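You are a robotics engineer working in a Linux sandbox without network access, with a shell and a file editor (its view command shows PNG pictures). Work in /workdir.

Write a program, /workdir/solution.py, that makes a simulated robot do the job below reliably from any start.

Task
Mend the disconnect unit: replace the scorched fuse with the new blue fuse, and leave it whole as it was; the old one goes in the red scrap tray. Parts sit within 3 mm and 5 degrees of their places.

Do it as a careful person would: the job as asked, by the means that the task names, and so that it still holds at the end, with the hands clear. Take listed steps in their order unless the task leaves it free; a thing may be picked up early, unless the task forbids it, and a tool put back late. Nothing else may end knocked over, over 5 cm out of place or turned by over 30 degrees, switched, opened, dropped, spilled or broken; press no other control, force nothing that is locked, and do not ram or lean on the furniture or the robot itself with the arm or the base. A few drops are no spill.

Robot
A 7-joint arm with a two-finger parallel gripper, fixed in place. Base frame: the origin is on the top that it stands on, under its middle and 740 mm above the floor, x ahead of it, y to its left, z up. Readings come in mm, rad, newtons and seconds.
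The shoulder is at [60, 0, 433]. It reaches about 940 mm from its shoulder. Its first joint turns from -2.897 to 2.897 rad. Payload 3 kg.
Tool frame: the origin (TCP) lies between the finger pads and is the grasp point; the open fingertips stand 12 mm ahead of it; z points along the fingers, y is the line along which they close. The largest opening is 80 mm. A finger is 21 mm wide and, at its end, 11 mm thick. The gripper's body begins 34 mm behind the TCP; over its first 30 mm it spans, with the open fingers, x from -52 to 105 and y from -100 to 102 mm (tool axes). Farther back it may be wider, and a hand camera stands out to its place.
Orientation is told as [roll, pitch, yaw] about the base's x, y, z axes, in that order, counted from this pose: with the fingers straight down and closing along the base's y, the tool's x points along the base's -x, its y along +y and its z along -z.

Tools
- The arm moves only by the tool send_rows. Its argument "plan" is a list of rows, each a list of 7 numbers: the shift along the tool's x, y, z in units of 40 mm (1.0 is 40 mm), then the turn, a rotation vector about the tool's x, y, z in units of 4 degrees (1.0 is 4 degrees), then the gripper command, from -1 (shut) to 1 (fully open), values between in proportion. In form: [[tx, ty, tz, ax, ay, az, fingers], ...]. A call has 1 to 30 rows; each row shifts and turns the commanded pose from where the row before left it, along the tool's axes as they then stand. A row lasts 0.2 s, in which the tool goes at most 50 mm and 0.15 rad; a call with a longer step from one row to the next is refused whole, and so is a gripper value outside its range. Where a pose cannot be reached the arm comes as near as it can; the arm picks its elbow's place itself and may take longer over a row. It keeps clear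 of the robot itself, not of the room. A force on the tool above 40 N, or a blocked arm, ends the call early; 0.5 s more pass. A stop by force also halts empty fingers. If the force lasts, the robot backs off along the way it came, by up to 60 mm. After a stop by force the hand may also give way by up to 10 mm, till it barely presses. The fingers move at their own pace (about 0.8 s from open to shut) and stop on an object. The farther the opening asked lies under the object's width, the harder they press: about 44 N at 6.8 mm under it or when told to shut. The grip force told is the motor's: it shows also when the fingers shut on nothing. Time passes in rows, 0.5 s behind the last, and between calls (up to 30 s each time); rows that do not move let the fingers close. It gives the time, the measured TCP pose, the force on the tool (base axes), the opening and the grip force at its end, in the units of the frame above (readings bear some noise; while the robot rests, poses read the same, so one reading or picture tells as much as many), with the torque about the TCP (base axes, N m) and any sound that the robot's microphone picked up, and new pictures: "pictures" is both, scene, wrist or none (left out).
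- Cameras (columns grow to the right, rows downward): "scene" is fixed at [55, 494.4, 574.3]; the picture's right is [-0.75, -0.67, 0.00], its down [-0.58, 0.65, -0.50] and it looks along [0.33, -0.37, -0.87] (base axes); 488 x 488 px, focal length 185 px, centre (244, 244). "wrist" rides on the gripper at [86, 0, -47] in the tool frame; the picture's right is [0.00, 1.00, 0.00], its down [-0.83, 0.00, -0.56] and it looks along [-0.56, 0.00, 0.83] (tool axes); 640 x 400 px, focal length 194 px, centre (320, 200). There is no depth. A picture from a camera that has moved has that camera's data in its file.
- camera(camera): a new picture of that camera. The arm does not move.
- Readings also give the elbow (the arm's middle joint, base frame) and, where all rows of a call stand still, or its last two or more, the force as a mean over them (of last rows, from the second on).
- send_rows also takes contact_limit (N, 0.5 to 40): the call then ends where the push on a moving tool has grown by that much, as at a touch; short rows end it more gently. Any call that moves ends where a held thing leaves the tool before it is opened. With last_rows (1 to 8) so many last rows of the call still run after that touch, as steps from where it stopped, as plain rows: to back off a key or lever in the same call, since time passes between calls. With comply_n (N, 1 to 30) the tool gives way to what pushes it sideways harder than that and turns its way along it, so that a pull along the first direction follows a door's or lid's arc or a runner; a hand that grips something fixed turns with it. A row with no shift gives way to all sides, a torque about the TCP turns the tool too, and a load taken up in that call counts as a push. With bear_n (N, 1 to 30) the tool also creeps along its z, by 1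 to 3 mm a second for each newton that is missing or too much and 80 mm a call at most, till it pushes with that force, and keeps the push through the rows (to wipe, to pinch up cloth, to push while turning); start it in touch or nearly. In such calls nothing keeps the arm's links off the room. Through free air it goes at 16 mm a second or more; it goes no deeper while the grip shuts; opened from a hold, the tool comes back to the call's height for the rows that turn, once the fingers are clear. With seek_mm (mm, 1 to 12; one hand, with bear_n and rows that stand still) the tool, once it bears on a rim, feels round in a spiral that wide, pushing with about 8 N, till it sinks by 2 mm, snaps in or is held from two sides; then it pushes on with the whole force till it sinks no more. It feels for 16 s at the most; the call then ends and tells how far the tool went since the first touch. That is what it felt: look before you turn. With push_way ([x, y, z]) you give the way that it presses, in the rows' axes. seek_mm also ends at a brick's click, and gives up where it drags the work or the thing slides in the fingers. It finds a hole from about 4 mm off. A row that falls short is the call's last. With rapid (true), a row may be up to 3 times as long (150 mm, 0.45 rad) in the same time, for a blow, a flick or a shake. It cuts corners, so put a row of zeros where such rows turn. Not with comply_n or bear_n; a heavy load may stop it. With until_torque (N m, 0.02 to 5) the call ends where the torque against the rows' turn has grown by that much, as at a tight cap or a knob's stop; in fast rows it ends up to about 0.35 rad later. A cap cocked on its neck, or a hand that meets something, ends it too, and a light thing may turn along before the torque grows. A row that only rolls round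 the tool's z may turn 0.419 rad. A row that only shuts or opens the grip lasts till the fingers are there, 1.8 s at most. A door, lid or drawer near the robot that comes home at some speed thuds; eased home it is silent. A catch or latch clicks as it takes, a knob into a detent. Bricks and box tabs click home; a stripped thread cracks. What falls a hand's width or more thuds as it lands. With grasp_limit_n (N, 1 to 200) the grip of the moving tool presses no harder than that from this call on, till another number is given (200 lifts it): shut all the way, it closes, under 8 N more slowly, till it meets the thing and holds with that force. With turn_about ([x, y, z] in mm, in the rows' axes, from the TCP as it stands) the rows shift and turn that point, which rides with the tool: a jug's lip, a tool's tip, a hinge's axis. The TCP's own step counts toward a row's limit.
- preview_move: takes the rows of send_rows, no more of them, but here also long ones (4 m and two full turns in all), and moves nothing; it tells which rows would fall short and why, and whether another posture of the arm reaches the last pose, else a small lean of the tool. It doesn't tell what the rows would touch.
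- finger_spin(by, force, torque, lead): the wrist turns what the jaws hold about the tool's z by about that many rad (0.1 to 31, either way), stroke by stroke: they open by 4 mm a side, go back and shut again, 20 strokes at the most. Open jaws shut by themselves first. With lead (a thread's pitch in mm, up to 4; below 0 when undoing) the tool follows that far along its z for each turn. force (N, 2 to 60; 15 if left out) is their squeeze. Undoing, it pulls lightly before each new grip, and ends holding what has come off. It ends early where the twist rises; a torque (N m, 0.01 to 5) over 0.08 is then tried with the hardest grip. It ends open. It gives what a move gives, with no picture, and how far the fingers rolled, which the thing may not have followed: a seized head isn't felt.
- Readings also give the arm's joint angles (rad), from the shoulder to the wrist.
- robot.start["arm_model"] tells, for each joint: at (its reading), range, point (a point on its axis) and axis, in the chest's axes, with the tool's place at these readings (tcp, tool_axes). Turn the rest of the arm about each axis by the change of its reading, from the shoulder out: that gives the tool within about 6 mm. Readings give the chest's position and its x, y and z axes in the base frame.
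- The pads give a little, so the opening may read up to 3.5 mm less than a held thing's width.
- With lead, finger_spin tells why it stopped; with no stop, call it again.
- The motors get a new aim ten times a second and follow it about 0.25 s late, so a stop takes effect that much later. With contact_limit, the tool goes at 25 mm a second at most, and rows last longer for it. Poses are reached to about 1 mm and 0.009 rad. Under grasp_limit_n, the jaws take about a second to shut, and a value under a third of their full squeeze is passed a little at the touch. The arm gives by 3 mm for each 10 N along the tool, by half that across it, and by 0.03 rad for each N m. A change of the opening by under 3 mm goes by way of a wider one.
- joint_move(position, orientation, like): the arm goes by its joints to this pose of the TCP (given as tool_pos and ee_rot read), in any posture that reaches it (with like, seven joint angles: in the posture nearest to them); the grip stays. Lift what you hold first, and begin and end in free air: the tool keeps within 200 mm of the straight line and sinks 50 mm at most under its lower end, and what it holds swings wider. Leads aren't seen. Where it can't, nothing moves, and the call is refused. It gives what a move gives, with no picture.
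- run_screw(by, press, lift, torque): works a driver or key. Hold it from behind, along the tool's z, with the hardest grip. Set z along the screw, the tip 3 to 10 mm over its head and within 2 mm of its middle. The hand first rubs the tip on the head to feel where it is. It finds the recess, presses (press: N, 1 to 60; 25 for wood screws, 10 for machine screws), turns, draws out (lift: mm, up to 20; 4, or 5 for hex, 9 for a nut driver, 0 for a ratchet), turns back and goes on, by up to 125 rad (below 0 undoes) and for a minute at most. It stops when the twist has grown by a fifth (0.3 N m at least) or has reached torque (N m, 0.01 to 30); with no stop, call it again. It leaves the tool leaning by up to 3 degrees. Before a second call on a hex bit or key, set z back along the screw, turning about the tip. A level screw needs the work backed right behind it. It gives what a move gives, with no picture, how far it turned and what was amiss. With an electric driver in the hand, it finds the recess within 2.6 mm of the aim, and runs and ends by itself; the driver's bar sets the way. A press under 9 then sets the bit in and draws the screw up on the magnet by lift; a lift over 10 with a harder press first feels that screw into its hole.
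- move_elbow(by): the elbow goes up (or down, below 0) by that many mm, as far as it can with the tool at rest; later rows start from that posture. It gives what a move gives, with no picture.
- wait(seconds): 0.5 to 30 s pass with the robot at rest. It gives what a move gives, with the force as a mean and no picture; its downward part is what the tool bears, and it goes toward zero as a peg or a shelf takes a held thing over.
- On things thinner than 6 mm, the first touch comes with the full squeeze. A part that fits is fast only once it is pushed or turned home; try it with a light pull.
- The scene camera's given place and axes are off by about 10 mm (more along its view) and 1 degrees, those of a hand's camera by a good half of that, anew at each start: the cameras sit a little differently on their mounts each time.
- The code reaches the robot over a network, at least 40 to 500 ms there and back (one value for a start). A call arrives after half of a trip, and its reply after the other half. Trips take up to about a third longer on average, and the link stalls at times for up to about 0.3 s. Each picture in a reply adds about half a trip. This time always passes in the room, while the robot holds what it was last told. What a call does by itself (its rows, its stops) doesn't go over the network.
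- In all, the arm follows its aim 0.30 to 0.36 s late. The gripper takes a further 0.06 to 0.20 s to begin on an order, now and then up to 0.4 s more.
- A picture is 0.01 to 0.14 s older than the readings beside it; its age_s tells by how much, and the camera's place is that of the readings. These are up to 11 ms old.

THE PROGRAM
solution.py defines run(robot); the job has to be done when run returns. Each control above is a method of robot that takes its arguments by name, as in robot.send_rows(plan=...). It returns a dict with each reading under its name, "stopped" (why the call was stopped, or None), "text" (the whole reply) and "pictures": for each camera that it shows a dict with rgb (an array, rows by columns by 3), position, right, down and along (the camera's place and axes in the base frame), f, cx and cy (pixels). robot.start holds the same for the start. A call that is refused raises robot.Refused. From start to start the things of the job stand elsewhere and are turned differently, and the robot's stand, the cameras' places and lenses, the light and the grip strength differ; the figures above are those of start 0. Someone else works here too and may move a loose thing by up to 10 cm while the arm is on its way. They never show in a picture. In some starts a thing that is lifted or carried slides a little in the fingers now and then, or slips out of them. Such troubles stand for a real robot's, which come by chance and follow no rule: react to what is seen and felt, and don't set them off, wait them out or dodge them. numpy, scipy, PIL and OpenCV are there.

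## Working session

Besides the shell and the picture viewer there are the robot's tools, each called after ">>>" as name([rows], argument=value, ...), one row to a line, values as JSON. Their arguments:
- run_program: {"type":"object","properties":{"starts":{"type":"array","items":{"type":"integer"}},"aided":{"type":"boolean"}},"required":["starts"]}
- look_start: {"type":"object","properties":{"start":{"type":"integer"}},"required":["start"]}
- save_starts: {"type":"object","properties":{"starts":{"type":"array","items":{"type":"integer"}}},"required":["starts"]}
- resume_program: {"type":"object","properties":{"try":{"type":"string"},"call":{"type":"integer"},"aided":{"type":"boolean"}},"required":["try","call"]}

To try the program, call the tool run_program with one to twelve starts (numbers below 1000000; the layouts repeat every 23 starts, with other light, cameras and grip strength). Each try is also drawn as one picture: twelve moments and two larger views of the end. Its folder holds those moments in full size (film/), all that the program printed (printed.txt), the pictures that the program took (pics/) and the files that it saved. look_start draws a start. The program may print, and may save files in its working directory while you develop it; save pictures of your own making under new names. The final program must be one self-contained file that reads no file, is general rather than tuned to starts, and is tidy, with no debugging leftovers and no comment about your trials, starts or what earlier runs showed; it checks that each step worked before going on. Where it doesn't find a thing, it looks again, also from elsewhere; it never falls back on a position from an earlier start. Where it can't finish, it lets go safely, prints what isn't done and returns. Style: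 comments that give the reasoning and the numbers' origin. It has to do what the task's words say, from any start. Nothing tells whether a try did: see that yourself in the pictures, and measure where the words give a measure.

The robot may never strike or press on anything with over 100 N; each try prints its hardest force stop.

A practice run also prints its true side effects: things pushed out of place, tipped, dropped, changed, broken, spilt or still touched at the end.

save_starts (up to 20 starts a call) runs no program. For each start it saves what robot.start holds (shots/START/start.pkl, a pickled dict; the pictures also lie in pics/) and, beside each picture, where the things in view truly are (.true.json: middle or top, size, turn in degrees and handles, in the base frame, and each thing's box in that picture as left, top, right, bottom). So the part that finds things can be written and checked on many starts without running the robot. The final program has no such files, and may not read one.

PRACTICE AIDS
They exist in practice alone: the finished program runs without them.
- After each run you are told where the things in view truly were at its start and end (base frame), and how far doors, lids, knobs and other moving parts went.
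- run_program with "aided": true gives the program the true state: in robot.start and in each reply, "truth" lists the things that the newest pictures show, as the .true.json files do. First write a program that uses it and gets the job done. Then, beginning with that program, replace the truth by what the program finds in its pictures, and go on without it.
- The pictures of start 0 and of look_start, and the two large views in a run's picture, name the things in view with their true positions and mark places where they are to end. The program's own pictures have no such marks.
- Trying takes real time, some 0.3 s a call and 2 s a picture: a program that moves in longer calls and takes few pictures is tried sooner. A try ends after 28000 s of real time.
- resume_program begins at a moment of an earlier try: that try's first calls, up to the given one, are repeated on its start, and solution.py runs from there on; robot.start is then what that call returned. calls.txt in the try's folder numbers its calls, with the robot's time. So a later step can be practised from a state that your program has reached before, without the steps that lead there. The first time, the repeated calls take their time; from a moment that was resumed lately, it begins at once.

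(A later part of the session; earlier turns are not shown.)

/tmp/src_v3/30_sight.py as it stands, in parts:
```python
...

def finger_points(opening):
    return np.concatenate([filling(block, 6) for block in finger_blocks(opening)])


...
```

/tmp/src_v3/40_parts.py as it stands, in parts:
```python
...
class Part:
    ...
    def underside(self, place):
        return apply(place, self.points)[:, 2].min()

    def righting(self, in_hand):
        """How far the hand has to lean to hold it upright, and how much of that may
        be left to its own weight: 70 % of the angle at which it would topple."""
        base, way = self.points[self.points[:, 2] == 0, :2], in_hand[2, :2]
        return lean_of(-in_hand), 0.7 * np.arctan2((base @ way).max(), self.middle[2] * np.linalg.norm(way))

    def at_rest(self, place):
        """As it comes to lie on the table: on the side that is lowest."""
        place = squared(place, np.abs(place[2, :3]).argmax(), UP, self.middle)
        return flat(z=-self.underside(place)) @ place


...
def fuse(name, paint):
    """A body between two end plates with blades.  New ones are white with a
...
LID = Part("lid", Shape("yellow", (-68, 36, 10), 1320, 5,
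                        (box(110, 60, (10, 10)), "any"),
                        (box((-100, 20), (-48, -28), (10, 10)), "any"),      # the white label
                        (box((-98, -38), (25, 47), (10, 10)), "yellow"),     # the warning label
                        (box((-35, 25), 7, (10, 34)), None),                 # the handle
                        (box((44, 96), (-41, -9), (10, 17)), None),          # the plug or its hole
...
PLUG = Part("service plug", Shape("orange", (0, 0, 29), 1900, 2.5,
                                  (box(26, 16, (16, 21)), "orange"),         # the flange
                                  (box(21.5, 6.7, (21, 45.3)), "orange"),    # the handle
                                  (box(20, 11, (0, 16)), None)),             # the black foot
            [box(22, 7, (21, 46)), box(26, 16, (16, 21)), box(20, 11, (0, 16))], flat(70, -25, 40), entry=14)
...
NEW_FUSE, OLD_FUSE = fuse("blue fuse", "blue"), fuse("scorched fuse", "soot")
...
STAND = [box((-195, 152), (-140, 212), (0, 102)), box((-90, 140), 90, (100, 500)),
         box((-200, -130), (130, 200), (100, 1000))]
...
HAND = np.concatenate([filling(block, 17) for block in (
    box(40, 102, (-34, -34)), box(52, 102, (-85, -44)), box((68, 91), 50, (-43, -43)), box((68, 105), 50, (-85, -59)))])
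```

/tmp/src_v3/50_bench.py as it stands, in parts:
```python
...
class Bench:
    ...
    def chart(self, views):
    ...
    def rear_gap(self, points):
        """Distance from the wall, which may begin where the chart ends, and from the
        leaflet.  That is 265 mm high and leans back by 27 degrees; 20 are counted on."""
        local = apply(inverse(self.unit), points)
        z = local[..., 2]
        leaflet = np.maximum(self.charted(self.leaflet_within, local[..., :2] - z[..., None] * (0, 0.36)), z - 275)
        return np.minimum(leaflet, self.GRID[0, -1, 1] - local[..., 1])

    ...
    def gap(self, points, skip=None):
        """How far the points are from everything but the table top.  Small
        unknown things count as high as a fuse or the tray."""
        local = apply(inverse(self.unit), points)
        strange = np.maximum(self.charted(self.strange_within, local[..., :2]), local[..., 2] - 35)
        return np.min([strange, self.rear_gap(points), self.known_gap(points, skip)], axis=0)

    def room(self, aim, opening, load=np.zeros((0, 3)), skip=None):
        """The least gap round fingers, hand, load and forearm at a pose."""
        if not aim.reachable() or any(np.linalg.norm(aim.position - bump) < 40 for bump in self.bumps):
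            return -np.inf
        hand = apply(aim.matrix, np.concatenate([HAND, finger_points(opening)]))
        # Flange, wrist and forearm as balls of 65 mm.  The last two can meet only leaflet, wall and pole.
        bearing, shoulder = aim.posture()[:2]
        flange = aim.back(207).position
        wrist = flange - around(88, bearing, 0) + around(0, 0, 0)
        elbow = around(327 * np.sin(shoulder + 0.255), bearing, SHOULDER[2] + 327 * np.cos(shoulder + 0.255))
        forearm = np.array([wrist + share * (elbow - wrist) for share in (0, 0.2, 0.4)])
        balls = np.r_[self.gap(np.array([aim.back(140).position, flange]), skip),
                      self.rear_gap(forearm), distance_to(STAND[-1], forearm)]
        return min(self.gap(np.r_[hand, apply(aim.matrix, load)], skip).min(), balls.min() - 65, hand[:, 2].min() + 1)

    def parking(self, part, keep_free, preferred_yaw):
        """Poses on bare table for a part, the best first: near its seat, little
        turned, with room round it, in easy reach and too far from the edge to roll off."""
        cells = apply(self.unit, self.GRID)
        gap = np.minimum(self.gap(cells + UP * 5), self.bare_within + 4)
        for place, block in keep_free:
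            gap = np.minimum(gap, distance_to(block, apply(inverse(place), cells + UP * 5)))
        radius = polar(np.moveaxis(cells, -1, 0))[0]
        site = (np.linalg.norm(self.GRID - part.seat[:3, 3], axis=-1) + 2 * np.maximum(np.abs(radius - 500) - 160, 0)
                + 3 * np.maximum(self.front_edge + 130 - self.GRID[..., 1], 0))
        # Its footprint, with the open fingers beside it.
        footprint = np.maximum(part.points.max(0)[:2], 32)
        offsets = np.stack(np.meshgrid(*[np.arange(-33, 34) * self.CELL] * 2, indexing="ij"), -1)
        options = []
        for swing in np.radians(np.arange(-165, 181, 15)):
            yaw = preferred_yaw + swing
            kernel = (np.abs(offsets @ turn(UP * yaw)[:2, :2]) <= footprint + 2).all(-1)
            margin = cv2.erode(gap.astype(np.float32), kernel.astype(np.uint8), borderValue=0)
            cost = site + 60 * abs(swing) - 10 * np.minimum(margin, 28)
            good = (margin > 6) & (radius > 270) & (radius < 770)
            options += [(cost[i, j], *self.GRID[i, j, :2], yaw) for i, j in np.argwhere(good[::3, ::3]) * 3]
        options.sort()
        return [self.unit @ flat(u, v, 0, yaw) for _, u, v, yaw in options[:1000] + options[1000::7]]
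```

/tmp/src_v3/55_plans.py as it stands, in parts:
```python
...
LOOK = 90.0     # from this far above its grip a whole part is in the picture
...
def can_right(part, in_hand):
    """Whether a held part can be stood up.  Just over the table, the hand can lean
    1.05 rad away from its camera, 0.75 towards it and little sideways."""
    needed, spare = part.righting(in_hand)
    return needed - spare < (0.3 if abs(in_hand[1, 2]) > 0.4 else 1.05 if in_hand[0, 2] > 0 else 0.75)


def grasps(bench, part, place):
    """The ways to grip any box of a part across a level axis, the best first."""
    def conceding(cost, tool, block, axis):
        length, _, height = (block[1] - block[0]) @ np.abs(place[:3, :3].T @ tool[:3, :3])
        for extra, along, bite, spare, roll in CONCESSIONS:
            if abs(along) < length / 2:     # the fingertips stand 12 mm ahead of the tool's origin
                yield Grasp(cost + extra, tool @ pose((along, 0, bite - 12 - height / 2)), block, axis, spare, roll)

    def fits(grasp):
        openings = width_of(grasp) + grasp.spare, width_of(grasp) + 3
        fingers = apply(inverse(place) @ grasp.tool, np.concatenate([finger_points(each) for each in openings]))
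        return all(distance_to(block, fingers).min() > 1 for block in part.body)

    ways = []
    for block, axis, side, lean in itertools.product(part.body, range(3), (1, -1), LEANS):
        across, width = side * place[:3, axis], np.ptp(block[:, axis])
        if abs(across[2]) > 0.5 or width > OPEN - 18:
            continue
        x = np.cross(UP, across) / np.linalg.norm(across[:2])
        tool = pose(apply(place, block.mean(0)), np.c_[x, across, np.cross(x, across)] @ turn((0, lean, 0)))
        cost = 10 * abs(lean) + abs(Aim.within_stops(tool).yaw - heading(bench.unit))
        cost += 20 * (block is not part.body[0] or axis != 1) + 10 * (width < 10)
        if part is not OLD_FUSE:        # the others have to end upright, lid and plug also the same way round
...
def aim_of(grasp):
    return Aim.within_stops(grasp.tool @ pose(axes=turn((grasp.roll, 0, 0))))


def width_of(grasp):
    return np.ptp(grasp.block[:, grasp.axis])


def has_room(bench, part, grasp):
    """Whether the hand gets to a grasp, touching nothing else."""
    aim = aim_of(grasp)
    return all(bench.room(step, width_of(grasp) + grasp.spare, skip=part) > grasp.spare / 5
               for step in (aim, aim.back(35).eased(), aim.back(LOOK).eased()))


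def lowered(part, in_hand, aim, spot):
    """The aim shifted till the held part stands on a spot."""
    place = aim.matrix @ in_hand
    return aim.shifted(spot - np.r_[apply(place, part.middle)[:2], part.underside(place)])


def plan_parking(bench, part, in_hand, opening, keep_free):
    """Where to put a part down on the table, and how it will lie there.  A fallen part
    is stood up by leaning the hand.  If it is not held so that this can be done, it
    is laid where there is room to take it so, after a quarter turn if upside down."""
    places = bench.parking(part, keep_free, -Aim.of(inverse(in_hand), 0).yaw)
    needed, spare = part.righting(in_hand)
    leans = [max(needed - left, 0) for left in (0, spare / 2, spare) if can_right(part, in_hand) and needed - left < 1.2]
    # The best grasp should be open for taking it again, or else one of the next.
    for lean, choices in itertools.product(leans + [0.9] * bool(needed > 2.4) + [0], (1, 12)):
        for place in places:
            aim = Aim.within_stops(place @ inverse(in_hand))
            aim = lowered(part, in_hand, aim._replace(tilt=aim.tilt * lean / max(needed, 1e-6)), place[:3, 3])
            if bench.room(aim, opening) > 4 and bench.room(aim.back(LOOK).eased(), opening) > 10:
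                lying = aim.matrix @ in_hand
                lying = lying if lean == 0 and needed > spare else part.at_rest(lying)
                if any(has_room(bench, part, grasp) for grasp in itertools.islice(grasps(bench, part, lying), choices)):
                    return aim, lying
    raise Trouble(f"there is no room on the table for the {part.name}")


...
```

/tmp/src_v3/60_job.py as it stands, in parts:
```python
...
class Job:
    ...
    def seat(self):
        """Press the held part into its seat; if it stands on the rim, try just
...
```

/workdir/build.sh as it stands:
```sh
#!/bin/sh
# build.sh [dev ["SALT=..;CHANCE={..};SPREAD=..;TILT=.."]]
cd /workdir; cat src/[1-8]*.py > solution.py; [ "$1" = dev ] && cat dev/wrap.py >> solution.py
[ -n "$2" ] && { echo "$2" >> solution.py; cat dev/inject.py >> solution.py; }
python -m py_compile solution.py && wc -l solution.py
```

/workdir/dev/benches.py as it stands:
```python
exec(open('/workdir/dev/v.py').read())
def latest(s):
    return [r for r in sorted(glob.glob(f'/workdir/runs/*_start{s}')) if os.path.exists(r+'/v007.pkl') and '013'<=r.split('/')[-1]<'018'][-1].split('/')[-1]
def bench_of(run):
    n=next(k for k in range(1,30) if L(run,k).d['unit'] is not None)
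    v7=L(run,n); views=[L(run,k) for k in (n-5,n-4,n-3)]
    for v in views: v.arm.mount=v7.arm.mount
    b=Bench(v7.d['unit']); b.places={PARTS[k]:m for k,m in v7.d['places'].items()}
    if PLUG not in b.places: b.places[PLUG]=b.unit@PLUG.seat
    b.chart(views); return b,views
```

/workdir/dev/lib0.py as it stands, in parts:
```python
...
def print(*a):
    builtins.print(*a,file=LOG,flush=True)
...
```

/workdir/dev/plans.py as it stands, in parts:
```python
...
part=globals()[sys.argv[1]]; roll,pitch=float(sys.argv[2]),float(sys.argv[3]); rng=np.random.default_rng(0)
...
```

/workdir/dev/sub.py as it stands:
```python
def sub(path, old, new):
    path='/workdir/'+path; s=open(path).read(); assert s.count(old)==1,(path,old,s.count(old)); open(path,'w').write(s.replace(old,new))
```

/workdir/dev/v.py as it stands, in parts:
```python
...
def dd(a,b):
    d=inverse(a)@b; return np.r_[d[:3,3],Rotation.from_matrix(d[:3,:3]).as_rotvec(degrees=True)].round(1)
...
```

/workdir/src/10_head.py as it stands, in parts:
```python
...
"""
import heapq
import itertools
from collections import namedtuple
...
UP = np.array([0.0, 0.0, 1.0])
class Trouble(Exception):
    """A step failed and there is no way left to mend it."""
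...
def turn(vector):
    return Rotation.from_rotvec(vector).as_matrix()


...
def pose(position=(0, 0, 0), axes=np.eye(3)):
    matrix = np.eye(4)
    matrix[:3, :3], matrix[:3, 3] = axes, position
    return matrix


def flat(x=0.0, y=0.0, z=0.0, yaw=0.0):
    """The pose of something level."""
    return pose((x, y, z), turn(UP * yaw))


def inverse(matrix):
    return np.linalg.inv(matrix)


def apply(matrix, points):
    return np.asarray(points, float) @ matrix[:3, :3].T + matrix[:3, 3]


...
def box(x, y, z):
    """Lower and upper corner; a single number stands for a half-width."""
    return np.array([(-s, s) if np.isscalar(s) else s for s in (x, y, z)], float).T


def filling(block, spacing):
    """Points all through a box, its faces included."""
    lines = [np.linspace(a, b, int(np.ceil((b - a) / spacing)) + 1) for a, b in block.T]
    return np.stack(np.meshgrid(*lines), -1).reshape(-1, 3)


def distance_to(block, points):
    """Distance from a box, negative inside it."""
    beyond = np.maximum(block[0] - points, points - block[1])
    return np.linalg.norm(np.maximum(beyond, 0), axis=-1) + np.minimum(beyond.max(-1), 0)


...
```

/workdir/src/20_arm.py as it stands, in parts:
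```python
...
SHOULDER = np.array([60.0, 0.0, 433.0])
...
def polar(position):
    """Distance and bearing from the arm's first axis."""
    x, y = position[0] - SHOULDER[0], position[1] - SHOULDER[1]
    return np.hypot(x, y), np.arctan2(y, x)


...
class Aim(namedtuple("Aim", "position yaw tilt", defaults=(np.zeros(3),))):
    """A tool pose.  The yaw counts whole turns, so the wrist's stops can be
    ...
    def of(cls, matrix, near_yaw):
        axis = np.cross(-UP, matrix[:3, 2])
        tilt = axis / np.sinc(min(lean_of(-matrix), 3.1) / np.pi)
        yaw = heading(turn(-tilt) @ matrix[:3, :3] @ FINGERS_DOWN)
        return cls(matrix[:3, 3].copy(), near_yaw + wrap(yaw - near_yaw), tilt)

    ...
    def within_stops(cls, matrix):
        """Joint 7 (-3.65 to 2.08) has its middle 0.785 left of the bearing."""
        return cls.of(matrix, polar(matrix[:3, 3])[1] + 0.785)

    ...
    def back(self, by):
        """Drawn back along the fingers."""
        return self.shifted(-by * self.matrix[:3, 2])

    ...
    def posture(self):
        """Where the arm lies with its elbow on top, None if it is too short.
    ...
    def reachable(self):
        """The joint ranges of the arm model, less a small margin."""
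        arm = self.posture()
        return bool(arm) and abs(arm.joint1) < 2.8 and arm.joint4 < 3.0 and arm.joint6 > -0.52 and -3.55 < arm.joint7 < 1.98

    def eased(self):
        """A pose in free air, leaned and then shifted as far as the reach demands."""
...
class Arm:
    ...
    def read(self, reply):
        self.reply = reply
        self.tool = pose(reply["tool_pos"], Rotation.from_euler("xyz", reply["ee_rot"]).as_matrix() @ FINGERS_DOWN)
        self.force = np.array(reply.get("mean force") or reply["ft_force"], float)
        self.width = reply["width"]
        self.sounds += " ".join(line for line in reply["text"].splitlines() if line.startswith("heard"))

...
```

>>> run_program(starts=[8])

```text
start 8: the program ran to its end; ended at 191 s after 63 calls; force stops 0; side effects: none; picture: runs/022_start8/film.png
truly, at the start (base frame, mm): blue fuse middle [481.0, 389.0, 15.0], turned -53.0 degrees; grey lid middle [502.0, 177.0, 61.0], turned 45.0 degrees; orange service plug middle [569.0, 208.0, 63.0], turned 45.0 degrees; red scrap tray top [332.0, 297.0, 4.0], turned 34.0 degrees; red scrap tray middle [332.0, 297.0, 18.0], turned 34.0 degrees; yellow fuse middle [707.0, 311.0, 15.0], turned 45.0 degrees; green fuse middle [594.0, 424.0, 15.0], turned 45.0 degrees
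truly, at the end (base frame, mm): blue fuse middle [481.0, 389.0, 15.0], turned -53.0 degrees; grey lid middle [502.0, 177.0, 61.0], turned 45.0 degrees; orange service plug middle [569.0, 208.0, 63.0], turned 45.0 degrees; red scrap tray top [332.0, 297.0, 4.0], turned 34.0 degrees; yellow fuse middle [707.0, 311.0, 15.0], turned 45.0 degrees; green fuse middle [594.0, 424.0, 15.0], turned 45.0 degrees; red scrap tray middle [332.0, 297.0, 18.0], turned 34.0 degrees
0.] elbow off 1.0
380 1 0.8 True model [ 0.5   2.22  1.58 -0.33] true [ 0.41  2.21  1.59 -0.31] q3 q5 [ 0.09 -0.47] elbow off 8.0
380 1 1.57 True model [ 0.63  2.57  1.26 -0.52] true [ 0.38  2.57  1.26 -0.51] q3 q5 [ 0.25 -0.97] elbow off 2.0
380 1 2.1 True model [ 0.58  2.8   0.98 -0.56] true [ 0.18  2.81  0.93 -0.57] q3 q5 [ 0.4  -1.43] elbow off 17.0
380 1 -0.8 True model [0.01 2.22 1.58 0.33] true [-0.02  2.22  1.58  0.33] q3 q5 [0.02 0.46] elbow off 2.0
380 1 -1.57 True model [-0.12  2.57  1.26  0.52] true [-0.01  2.57  1.26  0.52] q3 q5 [-0.12  0.97] elbow off 2.0
380 1 -2.1 model: no [-0.07  2.8   0.98  0.56]
380 -1 0 True model [ 0.25  2.27  1.41 -3.14] true [ 0.67  2.27  1.41 -3.2 ] q3 q5 [-0.42  0.06] elbow off 22.0
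380 -1 0.8 model: no [0.43 2.39 1.29 2.76]
380 -1 1.57 model: no [0.5  2.65 0.99 2.45]
380 -1 2.1 model: no [0.41 2.82 0.68 2.29]
380 -1 -0.8 True model [ 0.07  2.39  1.29 -2.76] true [ 0.58  2.39  1.31 -2.79] q3 q5 [-0.51  0.44] elbow off 14.0
380 -1 -1.57 True model [ 0.01  2.65  0.99 -2.45] true [ 0.62  2.66  0.94 -2.4 ] q3 q5 [-0.61  0.78] elbow off 24.0
380 -1 -2.1 True model [ 0.1   2.82  0.68 -2.29] true [ 0.92  2.85  0.46 -2.13] q3 q5 [-0.84  1.03] elbow off 84.0
560 1 0 True model [0.25 1.07 2.14 0.  ] true [ 0.32  1.06  2.14 -0.04] q3 q5 [-0.1   0.05] elbow off 13.0
560 1 0.8 True model [ 0.45  1.45  1.83 -0.5 ] true [ 0.56  1.46  1.8  -0.54] q3 q5 [-0.14 -0.45] elbow off 18.0
560 1 1.57 True model [ 0.52  1.99  1.3  -0.71] true [ 0.64  2.    1.27 -0.73] q3 q5 [-0.13 -0.96] elbow off 13.0
560 1 2.1 True model [ 0.46  2.27  0.93 -0.72] true [ 0.56  2.27  0.91 -0.74] q3 q5 [-0.11 -1.44] elbow off 8.0
560 1 -0.8 True model [0.06 1.45 1.83 0.5 ] true [0.13 1.45 1.84 0.47] q3 q5 [-0.1   0.56] elbow off 12.0
560 1 -1.57 True model [-0.01  1.99  1.3   0.71] true [0.15 1.99 1.36 0.68] q3 q5 [-0.18  1.06] elbow off 19.0
560 1 -2.1 model: no [0.05 2.27 0.93 0.72]
560 -1 0 True model [ 0.25  1.48  1.7  -3.14] true [ 0.09  1.48  1.71 -3.07] q3 q5 [ 0.21 -0.1 ] elbow off 24.0
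560 -1 0.8 model: no [0.4  1.69 1.5  2.64]
560 -1 1.57 model: no [0.43 2.07 1.06 2.28]
560 -1 2.1 model: no [0.36 2.27 0.69 2.13]
560 -1 -0.8 True model [ 0.11  1.69  1.5  -2.64] true [-0.06  1.7   1.47 -2.58] q3 q5 [0.2  0.32] elbow off 24.0
560 -1 -1.57 True model [ 0.07  2.07  1.06 -2.28] true [-0.07  2.08  1.03 -2.25] q3 q5 [0.15 0.77] elbow off 15.0
560 -1 -2.1 True model [ 0.15  2.27  0.69 -2.13] true [-0.05  2.28  0.65 -2.08] q3 q5 [0.21 1.13] elbow off 15.0
```

```bash
cd /workdir && export OMP_NUM_THREADS=1 && python - <<'E'
exec(open('/workdir/dev/sub.py').read())
sub('src/10_head.py',"    return Rotation.from_rotvec(vector).as_matrix()","    return cv2.Rodrigues(np.array(vector, float))[0]")
sub('src/10_head.py',"""    beyond = np.maximum(block[0] - points, points - block[1])
    return np.linalg.norm(np.maximum(beyond, 0), axis=-1) + np.minimum(beyond.max(-1), 0)
""","""    x, y, z = (np.maximum(block[0, k] - points[..., k], points[..., k] - block[1, k]) for k in range(3))
    outside = np.sqrt(np.maximum(x, 0) ** 2 + np.maximum(y, 0) ** 2 + np.maximum(z, 0) ** 2)
    return outside + np.minimum(np.maximum(np.maximum(x, y), z), 0)
""")
s=open('src/50_bench.py').read()
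a=s.index('    def room(self'); b=s.index('    def parking(')
s=s[:a]+'''    def room(self, aim, opening, load=np.zeros((0, 3)), skip=None):
        """The least gap round fingers, hand, load, flange and forearm at a pose."""
        hand = apply(aim.matrix, np.concatenate([HAND, finger_points(opening)]))
        if hand[:, 2].min() < 0 or not aim.reachable() or any(np.linalg.norm(aim.position - bump) < 40 for bump in self.bumps):
            return -np.inf
        # Flange and forearm count as balls of 65 mm.  The forearm can meet only leaflet, wall and pole.
        gaps = self.gap(np.r_[apply(aim.matrix, [(0, 0, -140), (0, 0, -207)]), hand, apply(aim.matrix, load)], skip)
        arm = aim.posture()
        forearm = np.array([arm.wrist + share * (arm.elbow - arm.wrist) for share in (0, 0.2, 0.4)])
        balls = np.r_[gaps[:2], self.rear_gap(forearm), distance_to(STAND[-1], forearm)]
        return min(gaps[2:].min(), balls.min() - 65, hand[:, 2].min() + 1)

'''+s[b:]
s=s.replace("options[:1000] + options[1000::7]]","options[:500] + options[500::1 + len(options) // 1500]]")
open('src/50_bench.py','w').write(s)
sub('src/30_sight.py',"def finger_points(opening):","@functools.lru_cache(64)\ndef finger_points(opening):")
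sub('src/10_head.py',"import heapq\n","import functools\nimport heapq\n")
s=open('src/55_plans.py').read()
a=s.index('    # The best grasp should be open'); b=s.index('    raise Trouble(f"there is no room on the table')
s=s[:a]+'''
    def setting(place, lean):
        aim = Aim.within_stops(place @ inverse(in_hand))
        aim = lowered(part, in_hand, aim._replace(tilt=aim.tilt * lean / max(needed, 1e-6)), place[:3, 3])
        lying = aim.matrix @ in_hand
        return aim, lying if lean == 0 and needed > spare else part.at_rest(lying)

    for lean in leans + [0.9] * bool(needed > 2.4) + [0] if places else ():
        first = setting(places[0], lean)[1]
        ways = list(itertools.islice(grasps(bench, part, first), 8))
        free = []
        # The best grasp should be open for taking it again, or else one of the next.
        for place in places:
            aim, lying = setting(place, lean)
            if bench.room(aim, opening) > 4 and bench.room(aim.back(LOOK).eased(), opening) > 10:
                if has_room(bench, part, ways[0], lying @ inverse(first)):
                    return aim, lying
                free.append((aim, lying))
        for aim, lying in free:
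            if any(has_room(bench, part, grasp, lying @ inverse(first)) for grasp in ways[1:]):
                return aim, lying
'''+s[b:]
s=s.replace('''def has_room(bench, part, grasp):
    """Whether the hand gets to a grasp, touching nothing else."""
    aim = aim_of(grasp)
    return all(bench.room(step, width_of(grasp) + grasp.spare, skip=part) > grasp.spare / 5
               for step in (aim, aim.back(35).eased(), aim.back(LOOK).eased()))
''','''def has_room(bench, part, grasp, moved=np.eye(4)):
    """Whether the hand gets to a grasp, touching nothing else, if the part is so moved."""
    aim = aim_of(grasp._replace(tool=moved @ grasp.tool))
    return all(bench.room(aim.back(way).eased() if way else aim, width_of(grasp) + grasp.spare, skip=part) > grasp.spare / 5
               for way in (0, 35, LOOK))
''')
open('src/55_plans.py','w').write(s)
E
(python dev/plans.py PLUG 109 0 $(seq 0 10) > /tmp/a.txt 2>&1 &  python dev/plans.py PLUG 109 0 $(seq 11 20) > /tmp/b.txt 2>&1; wait); cat /tmp/a.txt /tmp/b.txt
```

```text
0 | c141 w52 g0.00c s0.00 >109 at[262. 188.] 14s | c65 w52 g0.60c s0.99 >18 at[144. 176.] 16s
1 | c140 w52 g0.00c s0.00 >109 at[173. 225.] 13s | c69 w52 g0.60c s0.99 >18 at[192. 248.] 15s
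2 | c141 w52 g0.00c s0.00 >109 at[110. 188.] 12s | c68 w52 g0.60c s0.99 >18 at[204. 260.] 16s
3 | c141 w52 g0.00c s0.00 >109 at[ 50. 176.] 13s | c68 w52 g0.60c s0.99 >18 at[ 72. 128.] 15s
4 | c140 w52 g0.00c s0.00 >109 at[-183.  -10.] 16s | c65 w52 g0.60c s0.99 >18 at[324.  56.] 19s
5 | c141 w52 g0.00c s0.00 >109 at[-231.  149.] 13s | c69 w52 g0.60c s0.99 >18 at[-216.  248.] 16s
6 | c141 w52 g0.00c s0.00 >109 at[274. 188.] 15s | c65 w52 g0.60c s0.99 >18 at[192. 248.] 18s
7 | c140 w52 g0.00c s0.00 >109 at[-182.  -16.] 12s | c65 w52 g0.60c s0.99 >18 at[-192.  -28.] 17s
8 | c141 w52 g0.00c s0.00 >109 at[-182.  -16.] 12s | c65 w52 g0.60c s0.99 >18 at[-204.  -52.] 16s
9 | c141 w52 g0.00c s0.00 >109 at[-182.  -28.] 12s | c65 w52 g0.60c s0.99 >18 at[-204.  -16.] 16s
10 | FAIL there is no room on the table for the service plug
11 | c141 w52 g0.00c s0.00 >109 at[-182.  -40.] 16s | c65 w52 g0.60c s0.99 >18 at[204. 188.] 18s
12 | c140 w52 g0.00c s0.00 >109 at[173. 165.] 12s | c69 w52 g0.60c s0.99 >18 at[312. 236.] 17s
13 | c141 w52 g0.00c s0.00 >109 at[-216.   18.] 14s | c67 w52 g0.60c s0.99 >18 at[-228.  -28.] 17s
14 | c141 w52 g0.00c s0.00 >109 at[183. 182.] 13s | c68 w52 g0.60c s0.99 >18 at[-288.  -28.] 17s
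15 | c140 w52 g0.00c s0.00 >109 at[223. 199.] 14s | c66 w52 g0.60c s0.99 >18 at[ 84. 128.] 16s
16 | c141 w52 g0.00c s0.00 >109 at[-182.  -16.] 14s | c65 w52 g0.60c s0.99 >18 at[-300.  -16.] 18s
17 | c141 w52 g0.00c s0.00 >109 at[342. 173.] 14s | c67 w52 g0.60c s0.99 >18 at[ 84. 128.] 16s
18 | c140 w52 g0.00c s0.00 >109 at[-182.  -16.] 15s | c65 w52 g0.60c s0.99 >18 at[-300.  -28.] 20s
19 | c141 w52 g0.00c s0.00 >109 at[381. 170.] 13s | c65 w52 g0.60c s0.99 >18 at[ 96. 152.] 17s
20 | c141 w52 g0.00c s0.00 >109 at[-182.  -16.] 14s | c65 w52 g0.60c s0.99 >18 at[-288.  -16.] 17s
```

```bash
cd /workdir && export OMP_NUM_THREADS=1 && cat > /tmp/t.py <<'E'
exec(open('/workdir/dev/benches.py').read())
import time,cProfile,pstats
b,views=bench_of(latest(int(sys.argv[1]))); part=PLUG
keep=[(b.places[NEW_FUSE],box(45,45,50))]
t=time.time()
lid=plan_parking(b,LID,LID.usual_hold,32,keep)[1]
plug=plan_parking(b,PLUG,PLUG.usual_hold,32,keep+[(lid,box(120,70,50))])[1]
print(time.time()-t,dd(b.unit,lid),dd(b.unit,plug))
b.seated-={PLUG}
for yaw in np.arange(0,6.28,0.5):
    P=plug@flat(yaw=yaw)@pose(axes=turn(np.radians((109,0,0)))); P=flat(z=-part.underside(P))@P; b.places[part]=P
    t=time.time()
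    gs=list(itertools.islice(grasps(b,part,P),3))
    g=next(g for g in grasps(b,part,P) if has_room(b,part,g))
    print(yaw,[(round(g.cost),round(b.room(aim_of(g),70,skip=part),1)) for g in gs],round(g.cost),time.time()-t)
E
python /tmp/t.py 8; python /tmp/t.py 10
```

```text
0.66241455078125 [-228.  -16.    0.    0.    0.  -90.] [204.  32.   0.   0.   0.   0.]
0.0 [(61, -inf), (63, -inf), (63, -inf)] 142 0.47424745559692383
0.5 [(61, -inf), (64, -inf), (64, -inf)] 87 0.2789127826690674
1.0 [(62, -inf), (64, -inf), (64, -inf)] 141 0.2727847099304199
1.5 [(62, -inf), (65, -inf), (65, -inf)] 140 0.2755563259124756
2.0 [(63, -inf), (65, -inf), (65, -inf)] 140 0.31287455558776855
2.5 [(61, -inf), (64, -inf), (64, -inf)] 141 0.2775230407714844
3.0 [(61, -inf), (63, -inf), (63, -inf)] 141 0.27510881423950195
3.5 [(60, -inf), (63, -inf), (63, -inf)] 141 0.27689695358276367
4.0 [(60, -inf), (62, -inf), (62, -inf)] 141 0.31534242630004883
4.5 [(59, -inf), (62, -inf), (62, -inf)] 140 0.4654865264892578
5.0 [(59, -inf), (62, -inf), (62, -inf)] 140 0.47873497009277344
5.5 [(60, -inf), (62, -inf), (62, -inf)] 141 0.4705209732055664
6.0 [(60, -inf), (63, -inf), (63, -inf)] 141 0.5308032035827637
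0.725311279296875 [-264.  -88.    0.    0.    0.   -0.] [ 84. 128.   0.   0.   0.  -0.]
0.0 [(61, -inf), (63, -inf), (63, -inf)] 142 0.47205066680908203
0.5 [(61, -inf), (64, -inf), (64, -inf)] 141 0.4614989757537842
1.0 [(62, -inf), (64, -inf), (64, -inf)] 143 0.48377132415771484
1.5 [(62, -inf), (65, -inf), (65, -inf)] 140 0.4653470516204834
2.0 [(63, -inf), (65, -inf), (65, -inf)] 82 0.23052668571472168
2.5 [(61, -inf), (64, -inf), (64, -inf)] 141 0.27674031257629395
3.0 [(61, -inf), (63, -inf), (63, -inf)] 141 0.27840161323547363
3.5 [(60, -inf), (63, -inf), (63, -inf)] 141 0.27411913871765137
4.0 [(60, -inf), (62, -inf), (62, -inf)] 141 0.27628326416015625
4.5 [(59, -inf), (62, -inf), (62, -inf)] 140 0.2743675708770752
5.0 [(59, -inf), (62, -inf), (62, -inf)] 144 0.35030364990234375
5.5 [(60, -inf), (62, -inf), (62, -inf)] 141 0.4746377468109131
6.0 [(60, -inf), (63, -inf), (63, -inf)] 141 0.48178720474243164
```

```bash
cd /workdir && export OMP_NUM_THREADS=1 && python - <<'E'
exec(open('/workdir/dev/sub.py').read())
sub('src/55_plans.py','''        openings = width_of(grasp) + grasp.spare, width_of(grasp) + 3
        fingers = apply(inverse(place) @ grasp.tool, np.concatenate([finger_points(each) for each in openings]))
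        return all(distance_to(block, fingers).min() > 1 for block in part.body)
''','''        """The hand stays over the table, and the fingers shut without meeting the part's other boxes."""
        fingers = np.concatenate([finger_points(width_of(grasp) + spare) for spare in (grasp.spare, 3)])
        return (apply(aim_of(grasp).matrix, np.r_[HAND, fingers])[:, 2].min() + 1 > grasp.spare / 5 and
                all(distance_to(block, apply(inverse(place) @ grasp.tool, fingers)).min() > 1 for block in part.body))
''')
E
(python dev/plans.py PLUG 109 0 $(seq 0 10) > /tmp/a.txt 2>&1 &  python dev/plans.py PLUG -109 0 $(seq 11 20) > /tmp/b.txt 2>&1; wait); cat /tmp/a.txt /tmp/b.txt; (python dev/plans.py PLUG 0 99 $(seq 0 3 20) > /tmp/a.txt 2>&1 &  python dev/plans.py NEW_FUSE 90 0 $(seq 1 3 20) > /tmp/b.txt 2>&1; wait); cat /tmp/a.txt /tmp/b.txt; (python dev/plans.py PLUG 180 0 $(seq 0 5 20) > /tmp/a.txt 2>&1 &  python dev/plans.py NEW_FUSE 180 0 $(seq 1 5 20) > /tmp/b.txt 2>&1; wait); cat /tmp/a.txt /tmp/b.txt
```

```text
0 | c141 w52 g0.00c s0.00 >109 at[262. 188.] 3s | c65 w52 g0.60c s0.99 >18 at[144. 176.] 5s
1 | c140 w52 g0.00c s0.00 >109 at[173. 225.] 3s | c69 w52 g0.60c s0.99 >18 at[192. 248.] 5s
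2 | c141 w52 g0.00c s0.00 >109 at[110. 188.] 2s | c68 w52 g0.60c s0.99 >18 at[204. 260.] 6s
3 | c141 w52 g0.00c s0.00 >109 at[ 50. 176.] 2s | c68 w52 g0.60c s0.99 >18 at[ 72. 128.] 4s
4 | c140 w52 g0.00c s0.00 >109 at[-183.  -10.] 6s | c65 w52 g0.60c s0.99 >18 at[324.  56.] 9s
5 | c141 w52 g0.00c s0.00 >109 at[-231.  149.] 8s | c69 w52 g0.60c s0.99 >18 at[-216.  248.] 12s
6 | c141 w52 g0.00c s0.00 >109 at[274. 188.] 2s | c65 w52 g0.60c s0.99 >18 at[192. 248.] 6s
7 | c140 w52 g0.00c s0.00 >109 at[-182.  -16.] 4s | c65 w52 g0.60c s0.99 >18 at[-192.  -28.] 9s
8 | c141 w52 g0.00c s0.00 >109 at[-182.  -16.] 2s | c65 w52 g0.60c s0.99 >18 at[-204.  -52.] 6s
9 | c141 w52 g0.00c s0.00 >109 at[-182.  -28.] 4s | c65 w52 g0.60c s0.99 >18 at[-204.  -16.] 8s
10 | FAIL there is no room on the table for the service plug
11 | c81 w52 g0.60c s1.15 >9 at[132. 248.] 2s
12 | c140 w52 g0.00c s0.00 >109 at[225. 206.] 2s | c65 w52 g0.60c s0.99 >18 at[312. 236.] 7s
13 | c141 w52 g0.00c s0.00 >109 at[-182.  -16.] 3s | c65 w52 g0.60c s0.99 >18 at[120. 200.] 6s
14 | c141 w52 g0.00c s0.00 >109 at[-182.  -16.] 3s | c65 w52 g0.60c s0.99 >18 at[-288.  -28.] 6s
15 | c140 w52 g0.00c s0.00 >109 at[206.  32.] 2s | c68 w52 g0.60c s0.99 >18 at[ 84. 128.] 3s
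16 | c141 w52 g0.00c s0.00 >109 at[-267.   -1.] 5s | c67 w52 g0.60c s0.99 >18 at[-300.  -16.] 9s
17 | c141 w52 g0.00c s0.00 >109 at[317. 153.] 5s | c69 w52 g0.60c s0.99 >18 at[ 84. 128.] 7s
18 | c140 w52 g0.00c s0.00 >109 at[-216.    6.] 6s | c67 w52 g0.60c s0.99 >18 at[-300.  -28.] 10s
19 | c80 w52 g0.60c s1.15 >9 at[348. 224.] 4s
20 | c141 w52 g0.00c s0.00 >109 at[-267.   -1.] 5s | c67 w52 g0.60c s0.99 >18 at[-288.  -16.] 8s
0 | c42 w14 g0.60n s0.88 >14 at[204. 236.] 4s
3 | c112 w32 g0.28c s1.00 >30 at[ 48. 128.] 3s
6 | c40 w14 g0.60n s0.88 >14 at[252. 212.] 3s
9 | c40 w14 g0.60n s0.88 >14 at[-204.  -28.] 3s
12 | c41 w14 g0.60n s0.88 >14 at[228.  20.] 3s
15 | c49 w14 g0.60n s0.88 >14 at[192. 188.] 4s
18 | c62 w14 g0.60n s0.88 >14 at[-204.  -16.] 4s
1 | c145 w30 g0.20c s0.00 >90 at[-15. 188.] 3s | c66 w51 g0.63n s0.72 >14 at[-192.  -40.] 5s
4 | c75 w51 g0.20c s0.87 >29 at[324.  32.] 5s
7 | c75 w51 g0.20c s0.87 >29 at[156. 164.] 4s
10 | c72 w51 g0.45n s0.62 >29 at[228.  20.] 6s
13 | c82 w51 g0.45n s0.62 >29 at[-348.  -40.] 6s
16 | c67 w51 g0.60n s0.72 >14 at[-348.  -28.] 3s
19 | c75 w51 g0.20c s0.87 >29 at[360. 236.] 5s
0 | c141 w52 g0.00c s0.00 >180 at[132. 176.] 2s | c140 w52 g0.00c s0.00 >180 at[132. 176.] 2s | c140 w52 g0.00c s0.00 >180 at[132. 176.] 3s | c140 w52 g0.00c s0.00 >180 at[132. 176.] 4s
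5 | c140 w52 g0.00c s0.00 >180 at[204.  32.] 1s | c140 w52 g0.00c s0.00 >180 at[204.  32.] 2s | c140 w52 g0.00c s0.00 >180 at[204.  32.] 3s | c140 w52 g0.00c s0.00 >180 at[204.  32.] 4s
10 | c141 w52 g0.00c s0.00 >180 at[192.  32.] 2s | c140 w52 g0.00c s0.00 >180 at[192.  32.] 3s | c140 w52 g0.00c s0.00 >180 at[192.  32.] 4s | c140 w52 g0.00c s0.00 >180 at[192.  32.] 5s
15 | c143 w32 g0.00c s0.00 >180 at[204.  32.] 2s | c140 w32 g0.00c s0.00 >180 at[204.  32.] 2s | c140 w32 g0.00c s0.00 >180 at[204.  32.] 3s | c140 w32 g0.00c s0.00 >180 at[204.  32.] 4s
20 | c140 w52 g0.00c s0.00 >180 at[-204.  -16.] 1s | c140 w52 g0.00c s0.00 >180 at[-204.  -16.] 2s | c140 w52 g0.00c s0.00 >180 at[-204.  -16.] 3s | c140 w52 g0.00c s0.00 >180 at[-204.  -16.] 4s
1 | c123 w26 g0.20c s0.90 >117 at[276.  35.] 4s | c31 w26 g0.90c s0.67 >0 at[  0. 176.] 5s
6 | c122 w26 g0.00c s0.00 >180 at[ 12. 128.] 1s | c120 w26 g0.00c s0.00 >180 at[ 12. 128.] 2s | c120 w26 g0.00c s0.00 >180 at[ 12. 128.] 2s | c120 w26 g0.00c s0.00 >180 at[ 12. 128.] 2s
11 | c121 w26 g0.00c s0.00 >180 at[ 60. 236.] 1s | c120 w26 g0.00c s0.00 >180 at[ 60. 236.] 2s | c120 w26 g0.00c s0.00 >180 at[ 60. 236.] 2s | c120 w26 g0.00c s0.00 >180 at[ 60. 236.] 3s
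16 | c121 w26 g0.00c s0.00 >180 at[-360.  -28.] 1s | c120 w26 g0.00c s0.00 >180 at[-360.  -28.] 2s | c120 w26 g0.00c s0.00 >180 at[-360.  -28.] 2s | c120 w26 g0.00c s0.00 >180 at[-360.  -28.] 3s
```

```bash
cd /workdir && export OMP_NUM_THREADS=1 && cat > /tmp/t.py <<'E'
exec(open('/workdir/dev/benches.py').read())
b,views=bench_of(latest(10)); part=PLUG
keep=[(b.places[NEW_FUSE],box(45,45,50))]
lid=plan_parking(b,LID,LID.usual_hold,32,keep)[1]
plug=plan_parking(b,PLUG,PLUG.usual_hold,32,keep+[(lid,box(120,70,50))])[1]
b.seated-={PLUG}
P=plug@pose(axes=turn(np.radians((109,0,0)))); P=flat(z=-part.underside(P))@P; del b.places[part]
places=b.parking(part,keep,0); print(len(places), apply(inverse(b.unit),SHOULDER))
uv=np.array([dd(b.unit,p)[:2] for p in places]); print(np.histogram(uv[:,0],np.arange(-600,601,100)))
gs=list(itertools.islice(grasps(b,part,P),8))
for g in gs: print(round(g.cost),g.spare,g.roll,dd(P,g.tool),sum(has_room(b,part,g,p@inverse(plug)) for p in places))
g=gs[0]
r=np.array([[b.room(aim_of(g._replace(tool=p@inverse(plug)@g.tool)).back(w).eased(),70) for w in (0,35,90)] for p in places])
print((r>3.6).sum(0),(r==-np.inf).sum(0), np.sort(r.min(1))[-10:])
E
python /tmp/t.py
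```

```text
1706 [-479.84  121.38  433.  ]
(array([  0,   0,  13, 294, 141,  27, 235, 539, 457,   0,   0,   0]), array([-600, -500, -400, -300, -200, -100,    0,  100,  200,  300,  400,  500,  600]))
67 18 0 [ -0.    7.8  20.6  80.4 -80.4  61.3] 2
69 18 0 [ -0.    9.1  15.8  80.4 -80.4  61.3] 2
69 18 0 [ -0.    6.5  25.5  80.4 -80.4  61.3] 1
71 10 0 [ -0.    7.8  20.6  80.4 -80.4  61.3] 4
73 18 0 [  0.   13.6  22.2  80.4 -80.4  61.3] 4
73 10 0 [ -0.    9.1  15.8  80.4 -80.4  61.3] 5
73 5 0 [ -0.    7.8  20.6  80.4 -80.4  61.3] 4
73 10 0 [ -0.    6.5  25.5  80.4 -80.4  61.3] 3
[  25  397 1009] [505 445 455] [6.55 6.67 6.71 7.02 7.08 7.14 7.22 7.34 7.56 7.59]
```

```bash
cd /workdir && export OMP_NUM_THREADS=1 && python - <<'E'
exec(open('/workdir/dev/sub.py').read())
s=open('src/50_bench.py').read()
a=s.index('    def parking(')
s=s[:a]+'''    def least_under(self, chart, outline, yaw):
        """The least value of a chart under the hull of some points, for each place of them."""
        kernel = np.zeros((81, 81), np.uint8)
        cells = np.round(apply(flat(yaw=yaw), outline)[:, 1::-1] / self.CELL + 40).astype(np.int32)
        return cv2.erode(chart.astype(np.float32), cv2.fillConvexPoly(kernel, cv2.convexHull(cells), 1))

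    def parking(self, part, keep_free, preferred_yaw, hand):
        """Poses on bare table for a part, the best first: near its seat, little turned,
        with room round it, in easy reach and too far from the edge to roll off.
        `hand` is the points of the hand that will come near it, in the part's frame."""
        cells = apply(self.unit, self.GRID)
        gap = self.gap(cells + UP * 5)
        free = np.min([gap, self.bare_within + 4] + [distance_to(block, apply(inverse(place), cells + UP * 5))
                                                     for place, block in keep_free], axis=0)
        radius = polar(np.moveaxis(cells, -1, 0))[0]
        site = (np.linalg.norm(self.GRID - part.seat[:3, 3], axis=-1) + 2 * np.maximum(np.abs(radius - 500) - 160, 0)
                + 3 * np.maximum(self.front_edge + 130 - self.GRID[..., 1], 0))
        # Its footprint with the open fingers beside it, and what of the hand is lower than a fuse.
        footprint = filling(box(*np.maximum(part.points.max(0)[:2], 32), 0), 300)
        low_hand = np.r_[footprint, hand[hand[:, 2] < 30]]
        options = []
        for swing in np.radians(np.arange(-165, 181, 15)):
            yaw = preferred_yaw + swing
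            margin = self.least_under(free, footprint, yaw)
            cost = site + 60 * abs(swing) - 10 * np.minimum(margin, 28)
            good = (margin > 6) & (self.least_under(gap, low_hand, yaw) > 2) & (radius > 270) & (radius < 770)
            options += [(cost[i, j], *self.GRID[i, j, :2], yaw) for i, j in np.argwhere(good[::3, ::3]) * 3]
        options.sort()
        # The best ones, and an even sample of the rest.
        options = options[:500] + options[500::1 + len(options) // 1500]
        return [self.unit @ flat(u, v, 0, yaw) for _, u, v, yaw in options]
'''
open('src/50_bench.py','w').write(s)
s=open('src/55_plans.py').read()
a=s.index('    places = bench.parking(part'); b=s.index('    raise Trouble(f"there is no room on the table')
s=s[:a]+'''    needed, spare = part.righting(in_hand)
    leans = [max(needed - left, 0) for left in (0, spare / 2, spare) if can_right(part, in_hand) and needed - left < 1.2]
    yaw = -Aim.of(inverse(in_hand), 0).yaw      # the part's, with the hand square to the unit
    origin = bench.unit @ flat(yaw=yaw)
    for lean in leans + [0.9] * bool(needed > 2.4) + [0]:
        # How it goes at the origin; any other place only shifts and turns all of this.
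        aim = Aim.within_stops(origin @ inverse(in_hand))
        tool = lowered(part, in_hand, aim._replace(tilt=aim.tilt * lean / max(needed, 1e-6)), origin[:3, 3]).matrix
        lying = tool @ in_hand if lean == 0 and needed > spare else part.at_rest(tool @ in_hand)
        ways = list(itertools.islice(grasps(bench, part, lying), 8))
        hand = np.concatenate([apply(inverse(origin) @ each, HAND) for each in [tool] + [way.tool for way in ways[:1]]])
        fair = []
        # The best grasp should be open for taking it again, or else one of the next.
        for place in bench.parking(part, keep_free, yaw, hand) if hand[:, 2].min() > 2 else ():
            moved = place @ inverse(origin)
            aim = Aim.within_stops(moved @ tool)
            if bench.room(aim, opening) > 4 and bench.room(aim.back(LOOK).eased(), opening) > 10:
                if any(has_room(bench, part, grasp, moved) for grasp in ways[:1]):
                    return aim, moved @ lying
                fair.append((aim, moved))
        for aim, moved in fair:
            if any(has_room(bench, part, grasp, moved) for grasp in ways[1:]):
                return aim, moved @ lying
        if fair and lean == 0:
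            return fair[0][0], fair[0][1] @ lying
'''+s[b:]
open('src/55_plans.py','w').write(s)
E
(python dev/plans.py PLUG 109 0 $(seq 0 10) > /tmp/a.txt 2>&1 &  python dev/plans.py PLUG -109 0 $(seq 11 20) > /tmp/b.txt 2>&1; wait); cat /tmp/a.txt /tmp/b.txt; (python dev/plans.py PLUG 0 99 $(seq 1 3 20) > /tmp/a.txt 2>&1 &  python dev/plans.py NEW_FUSE 90 0 $(seq 0 3 20) > /tmp/b.txt 2>&1; wait); cat /tmp/a.txt /tmp/b.txt
```

```text
0 | c141 w52 g0.00c s0.00 >109 at[262. 212.] 2s | c65 w52 g0.60c s0.99 >18 at[144. 176.] 3s
1 | c140 w52 g0.00c s0.00 >109 at[173. 225.] 2s | c69 w52 g0.60c s0.99 >18 at[192. 248.] 3s
2 | c141 w52 g0.00c s0.00 >109 at[161. 177.] 2s | c69 w52 g0.60c s0.99 >18 at[192. 248.] 3s
3 | c141 w52 g0.00c s0.00 >109 at[ 50. 176.] 2s | c68 w52 g0.60c s0.99 >18 at[ 72. 140.] 2s
4 | c140 w52 g0.00c s0.00 >109 at[-182.  -28.] 2s | c65 w52 g0.60c s0.99 >18 at[348.  68.] 3s
5 | c141 w52 g0.00c s0.00 >109 at[-243.  263.] 4s | c67 w52 g0.60c s0.99 >18 at[-216.  248.] 5s
6 | c141 w52 g0.00c s0.00 >109 at[262. 224.] 2s | c65 w52 g0.60c s0.99 >18 at[192. 248.] 3s
7 | c140 w52 g0.00c s0.00 >109 at[-182.  -16.] 2s | c65 w52 g0.60c s0.99 >18 at[-204.  -28.] 2s
8 | c141 w52 g0.00c s0.00 >109 at[-182.  -16.] 2s | c65 w52 g0.60c s0.99 >18 at[-204.  -16.] 2s
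9 | c141 w52 g0.00c s0.00 >109 at[-183.  -22.] 2s | c65 w52 g0.60c s0.99 >18 at[-204.  -28.] 3s
10 | c144 w52 g0.00c s0.00 >109 at[282. 281.] 2s | c66 w52 g0.60c s0.99 >18 at[240. 236.] 3s
11 | c81 w52 g0.60c s1.15 >9 at[132. 248.] 2s
12 | c140 w52 g0.00c s0.00 >109 at[-171.  -22.] 3s | c65 w52 g0.60c s0.99 >18 at[288. 236.] 5s
13 | c141 w52 g0.00c s0.00 >109 at[-182.  -16.] 2s | c65 w52 g0.60c s0.99 >18 at[120. 188.] 2s
14 | c141 w52 g0.00c s0.00 >109 at[-182.  -16.] 2s | c65 w52 g0.60c s0.99 >18 at[120. 188.] 2s
15 | c140 w52 g0.00c s0.00 >109 at[ 62. 176.] 2s | c68 w52 g0.60c s0.99 >18 at[ 84. 128.] 2s
16 | c141 w52 g0.00c s0.00 >109 at[-216.    6.] 2s | c67 w52 g0.60c s0.99 >18 at[-288.  -28.] 2s
17 | c141 w52 g0.00c s0.00 >109 at[291. 194.] 2s | c68 w52 g0.60c s0.99 >18 at[348. 164.] 3s
18 | c140 w52 g0.00c s0.00 >109 at[-216.    6.] 2s | c67 w52 g0.60c s0.99 >18 at[120. 188.] 2s
19 | c80 w52 g0.60c s1.15 >9 at[336. 236.] 2s
20 | c141 w52 g0.00c s0.00 >109 at[-295.   -5.] 2s | c68 w52 g0.60c s0.99 >18 at[-288.  -16.] 3s
1 | c62 w14 g0.60n s0.88 >14 at[216. 200.] 2s
4 | c42 w14 g0.60n s0.88 >14 at[276. 200.] 2s
7 | c66 w14 g0.45c s1.03 >14 at[-204.  -28.] 2s
10 | c40 w14 g0.60n s0.63 >29 at[156. 164.] 5s
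13 | c61 w14 g0.60n s0.88 >14 at[-204.  -16.] 2s
16 | c40 w14 g0.60n s0.88 >14 at[-204.  -16.] 1s
19 | c62 w14 g0.60n s0.88 >14 at[204. 200.] 2s
0 | c75 w51 g0.20c s0.87 >29 at[276. 392.] 3s
3 | c83 w51 g0.20c s0.87 >29 at[-288.  -40.] 2s
6 | c74 w51 g0.20c s0.87 >29 at[ 12. 176.] 2s
9 | c71 w51 g0.45n s0.62 >29 at[276.  32.] 2s
12 | c71 w51 g0.45n s0.62 >29 at[216. 200.] 2s
15 | c148 w30 g0.20n s0.00 >90 at[-224.  -41.] 3s | c67 w51 g0.63n s0.72 >14 at[-204.  -16.] 4s
18 | c69 w51 g0.60n s0.72 >14 at[-348.  -28.] 2s
```

```bash
cd /workdir && ./build.sh dev "SALT=5;CHANCE={'service plug':.8};SPREAD=35;TILT=1.3"
```

```text
1486 solution.py
```

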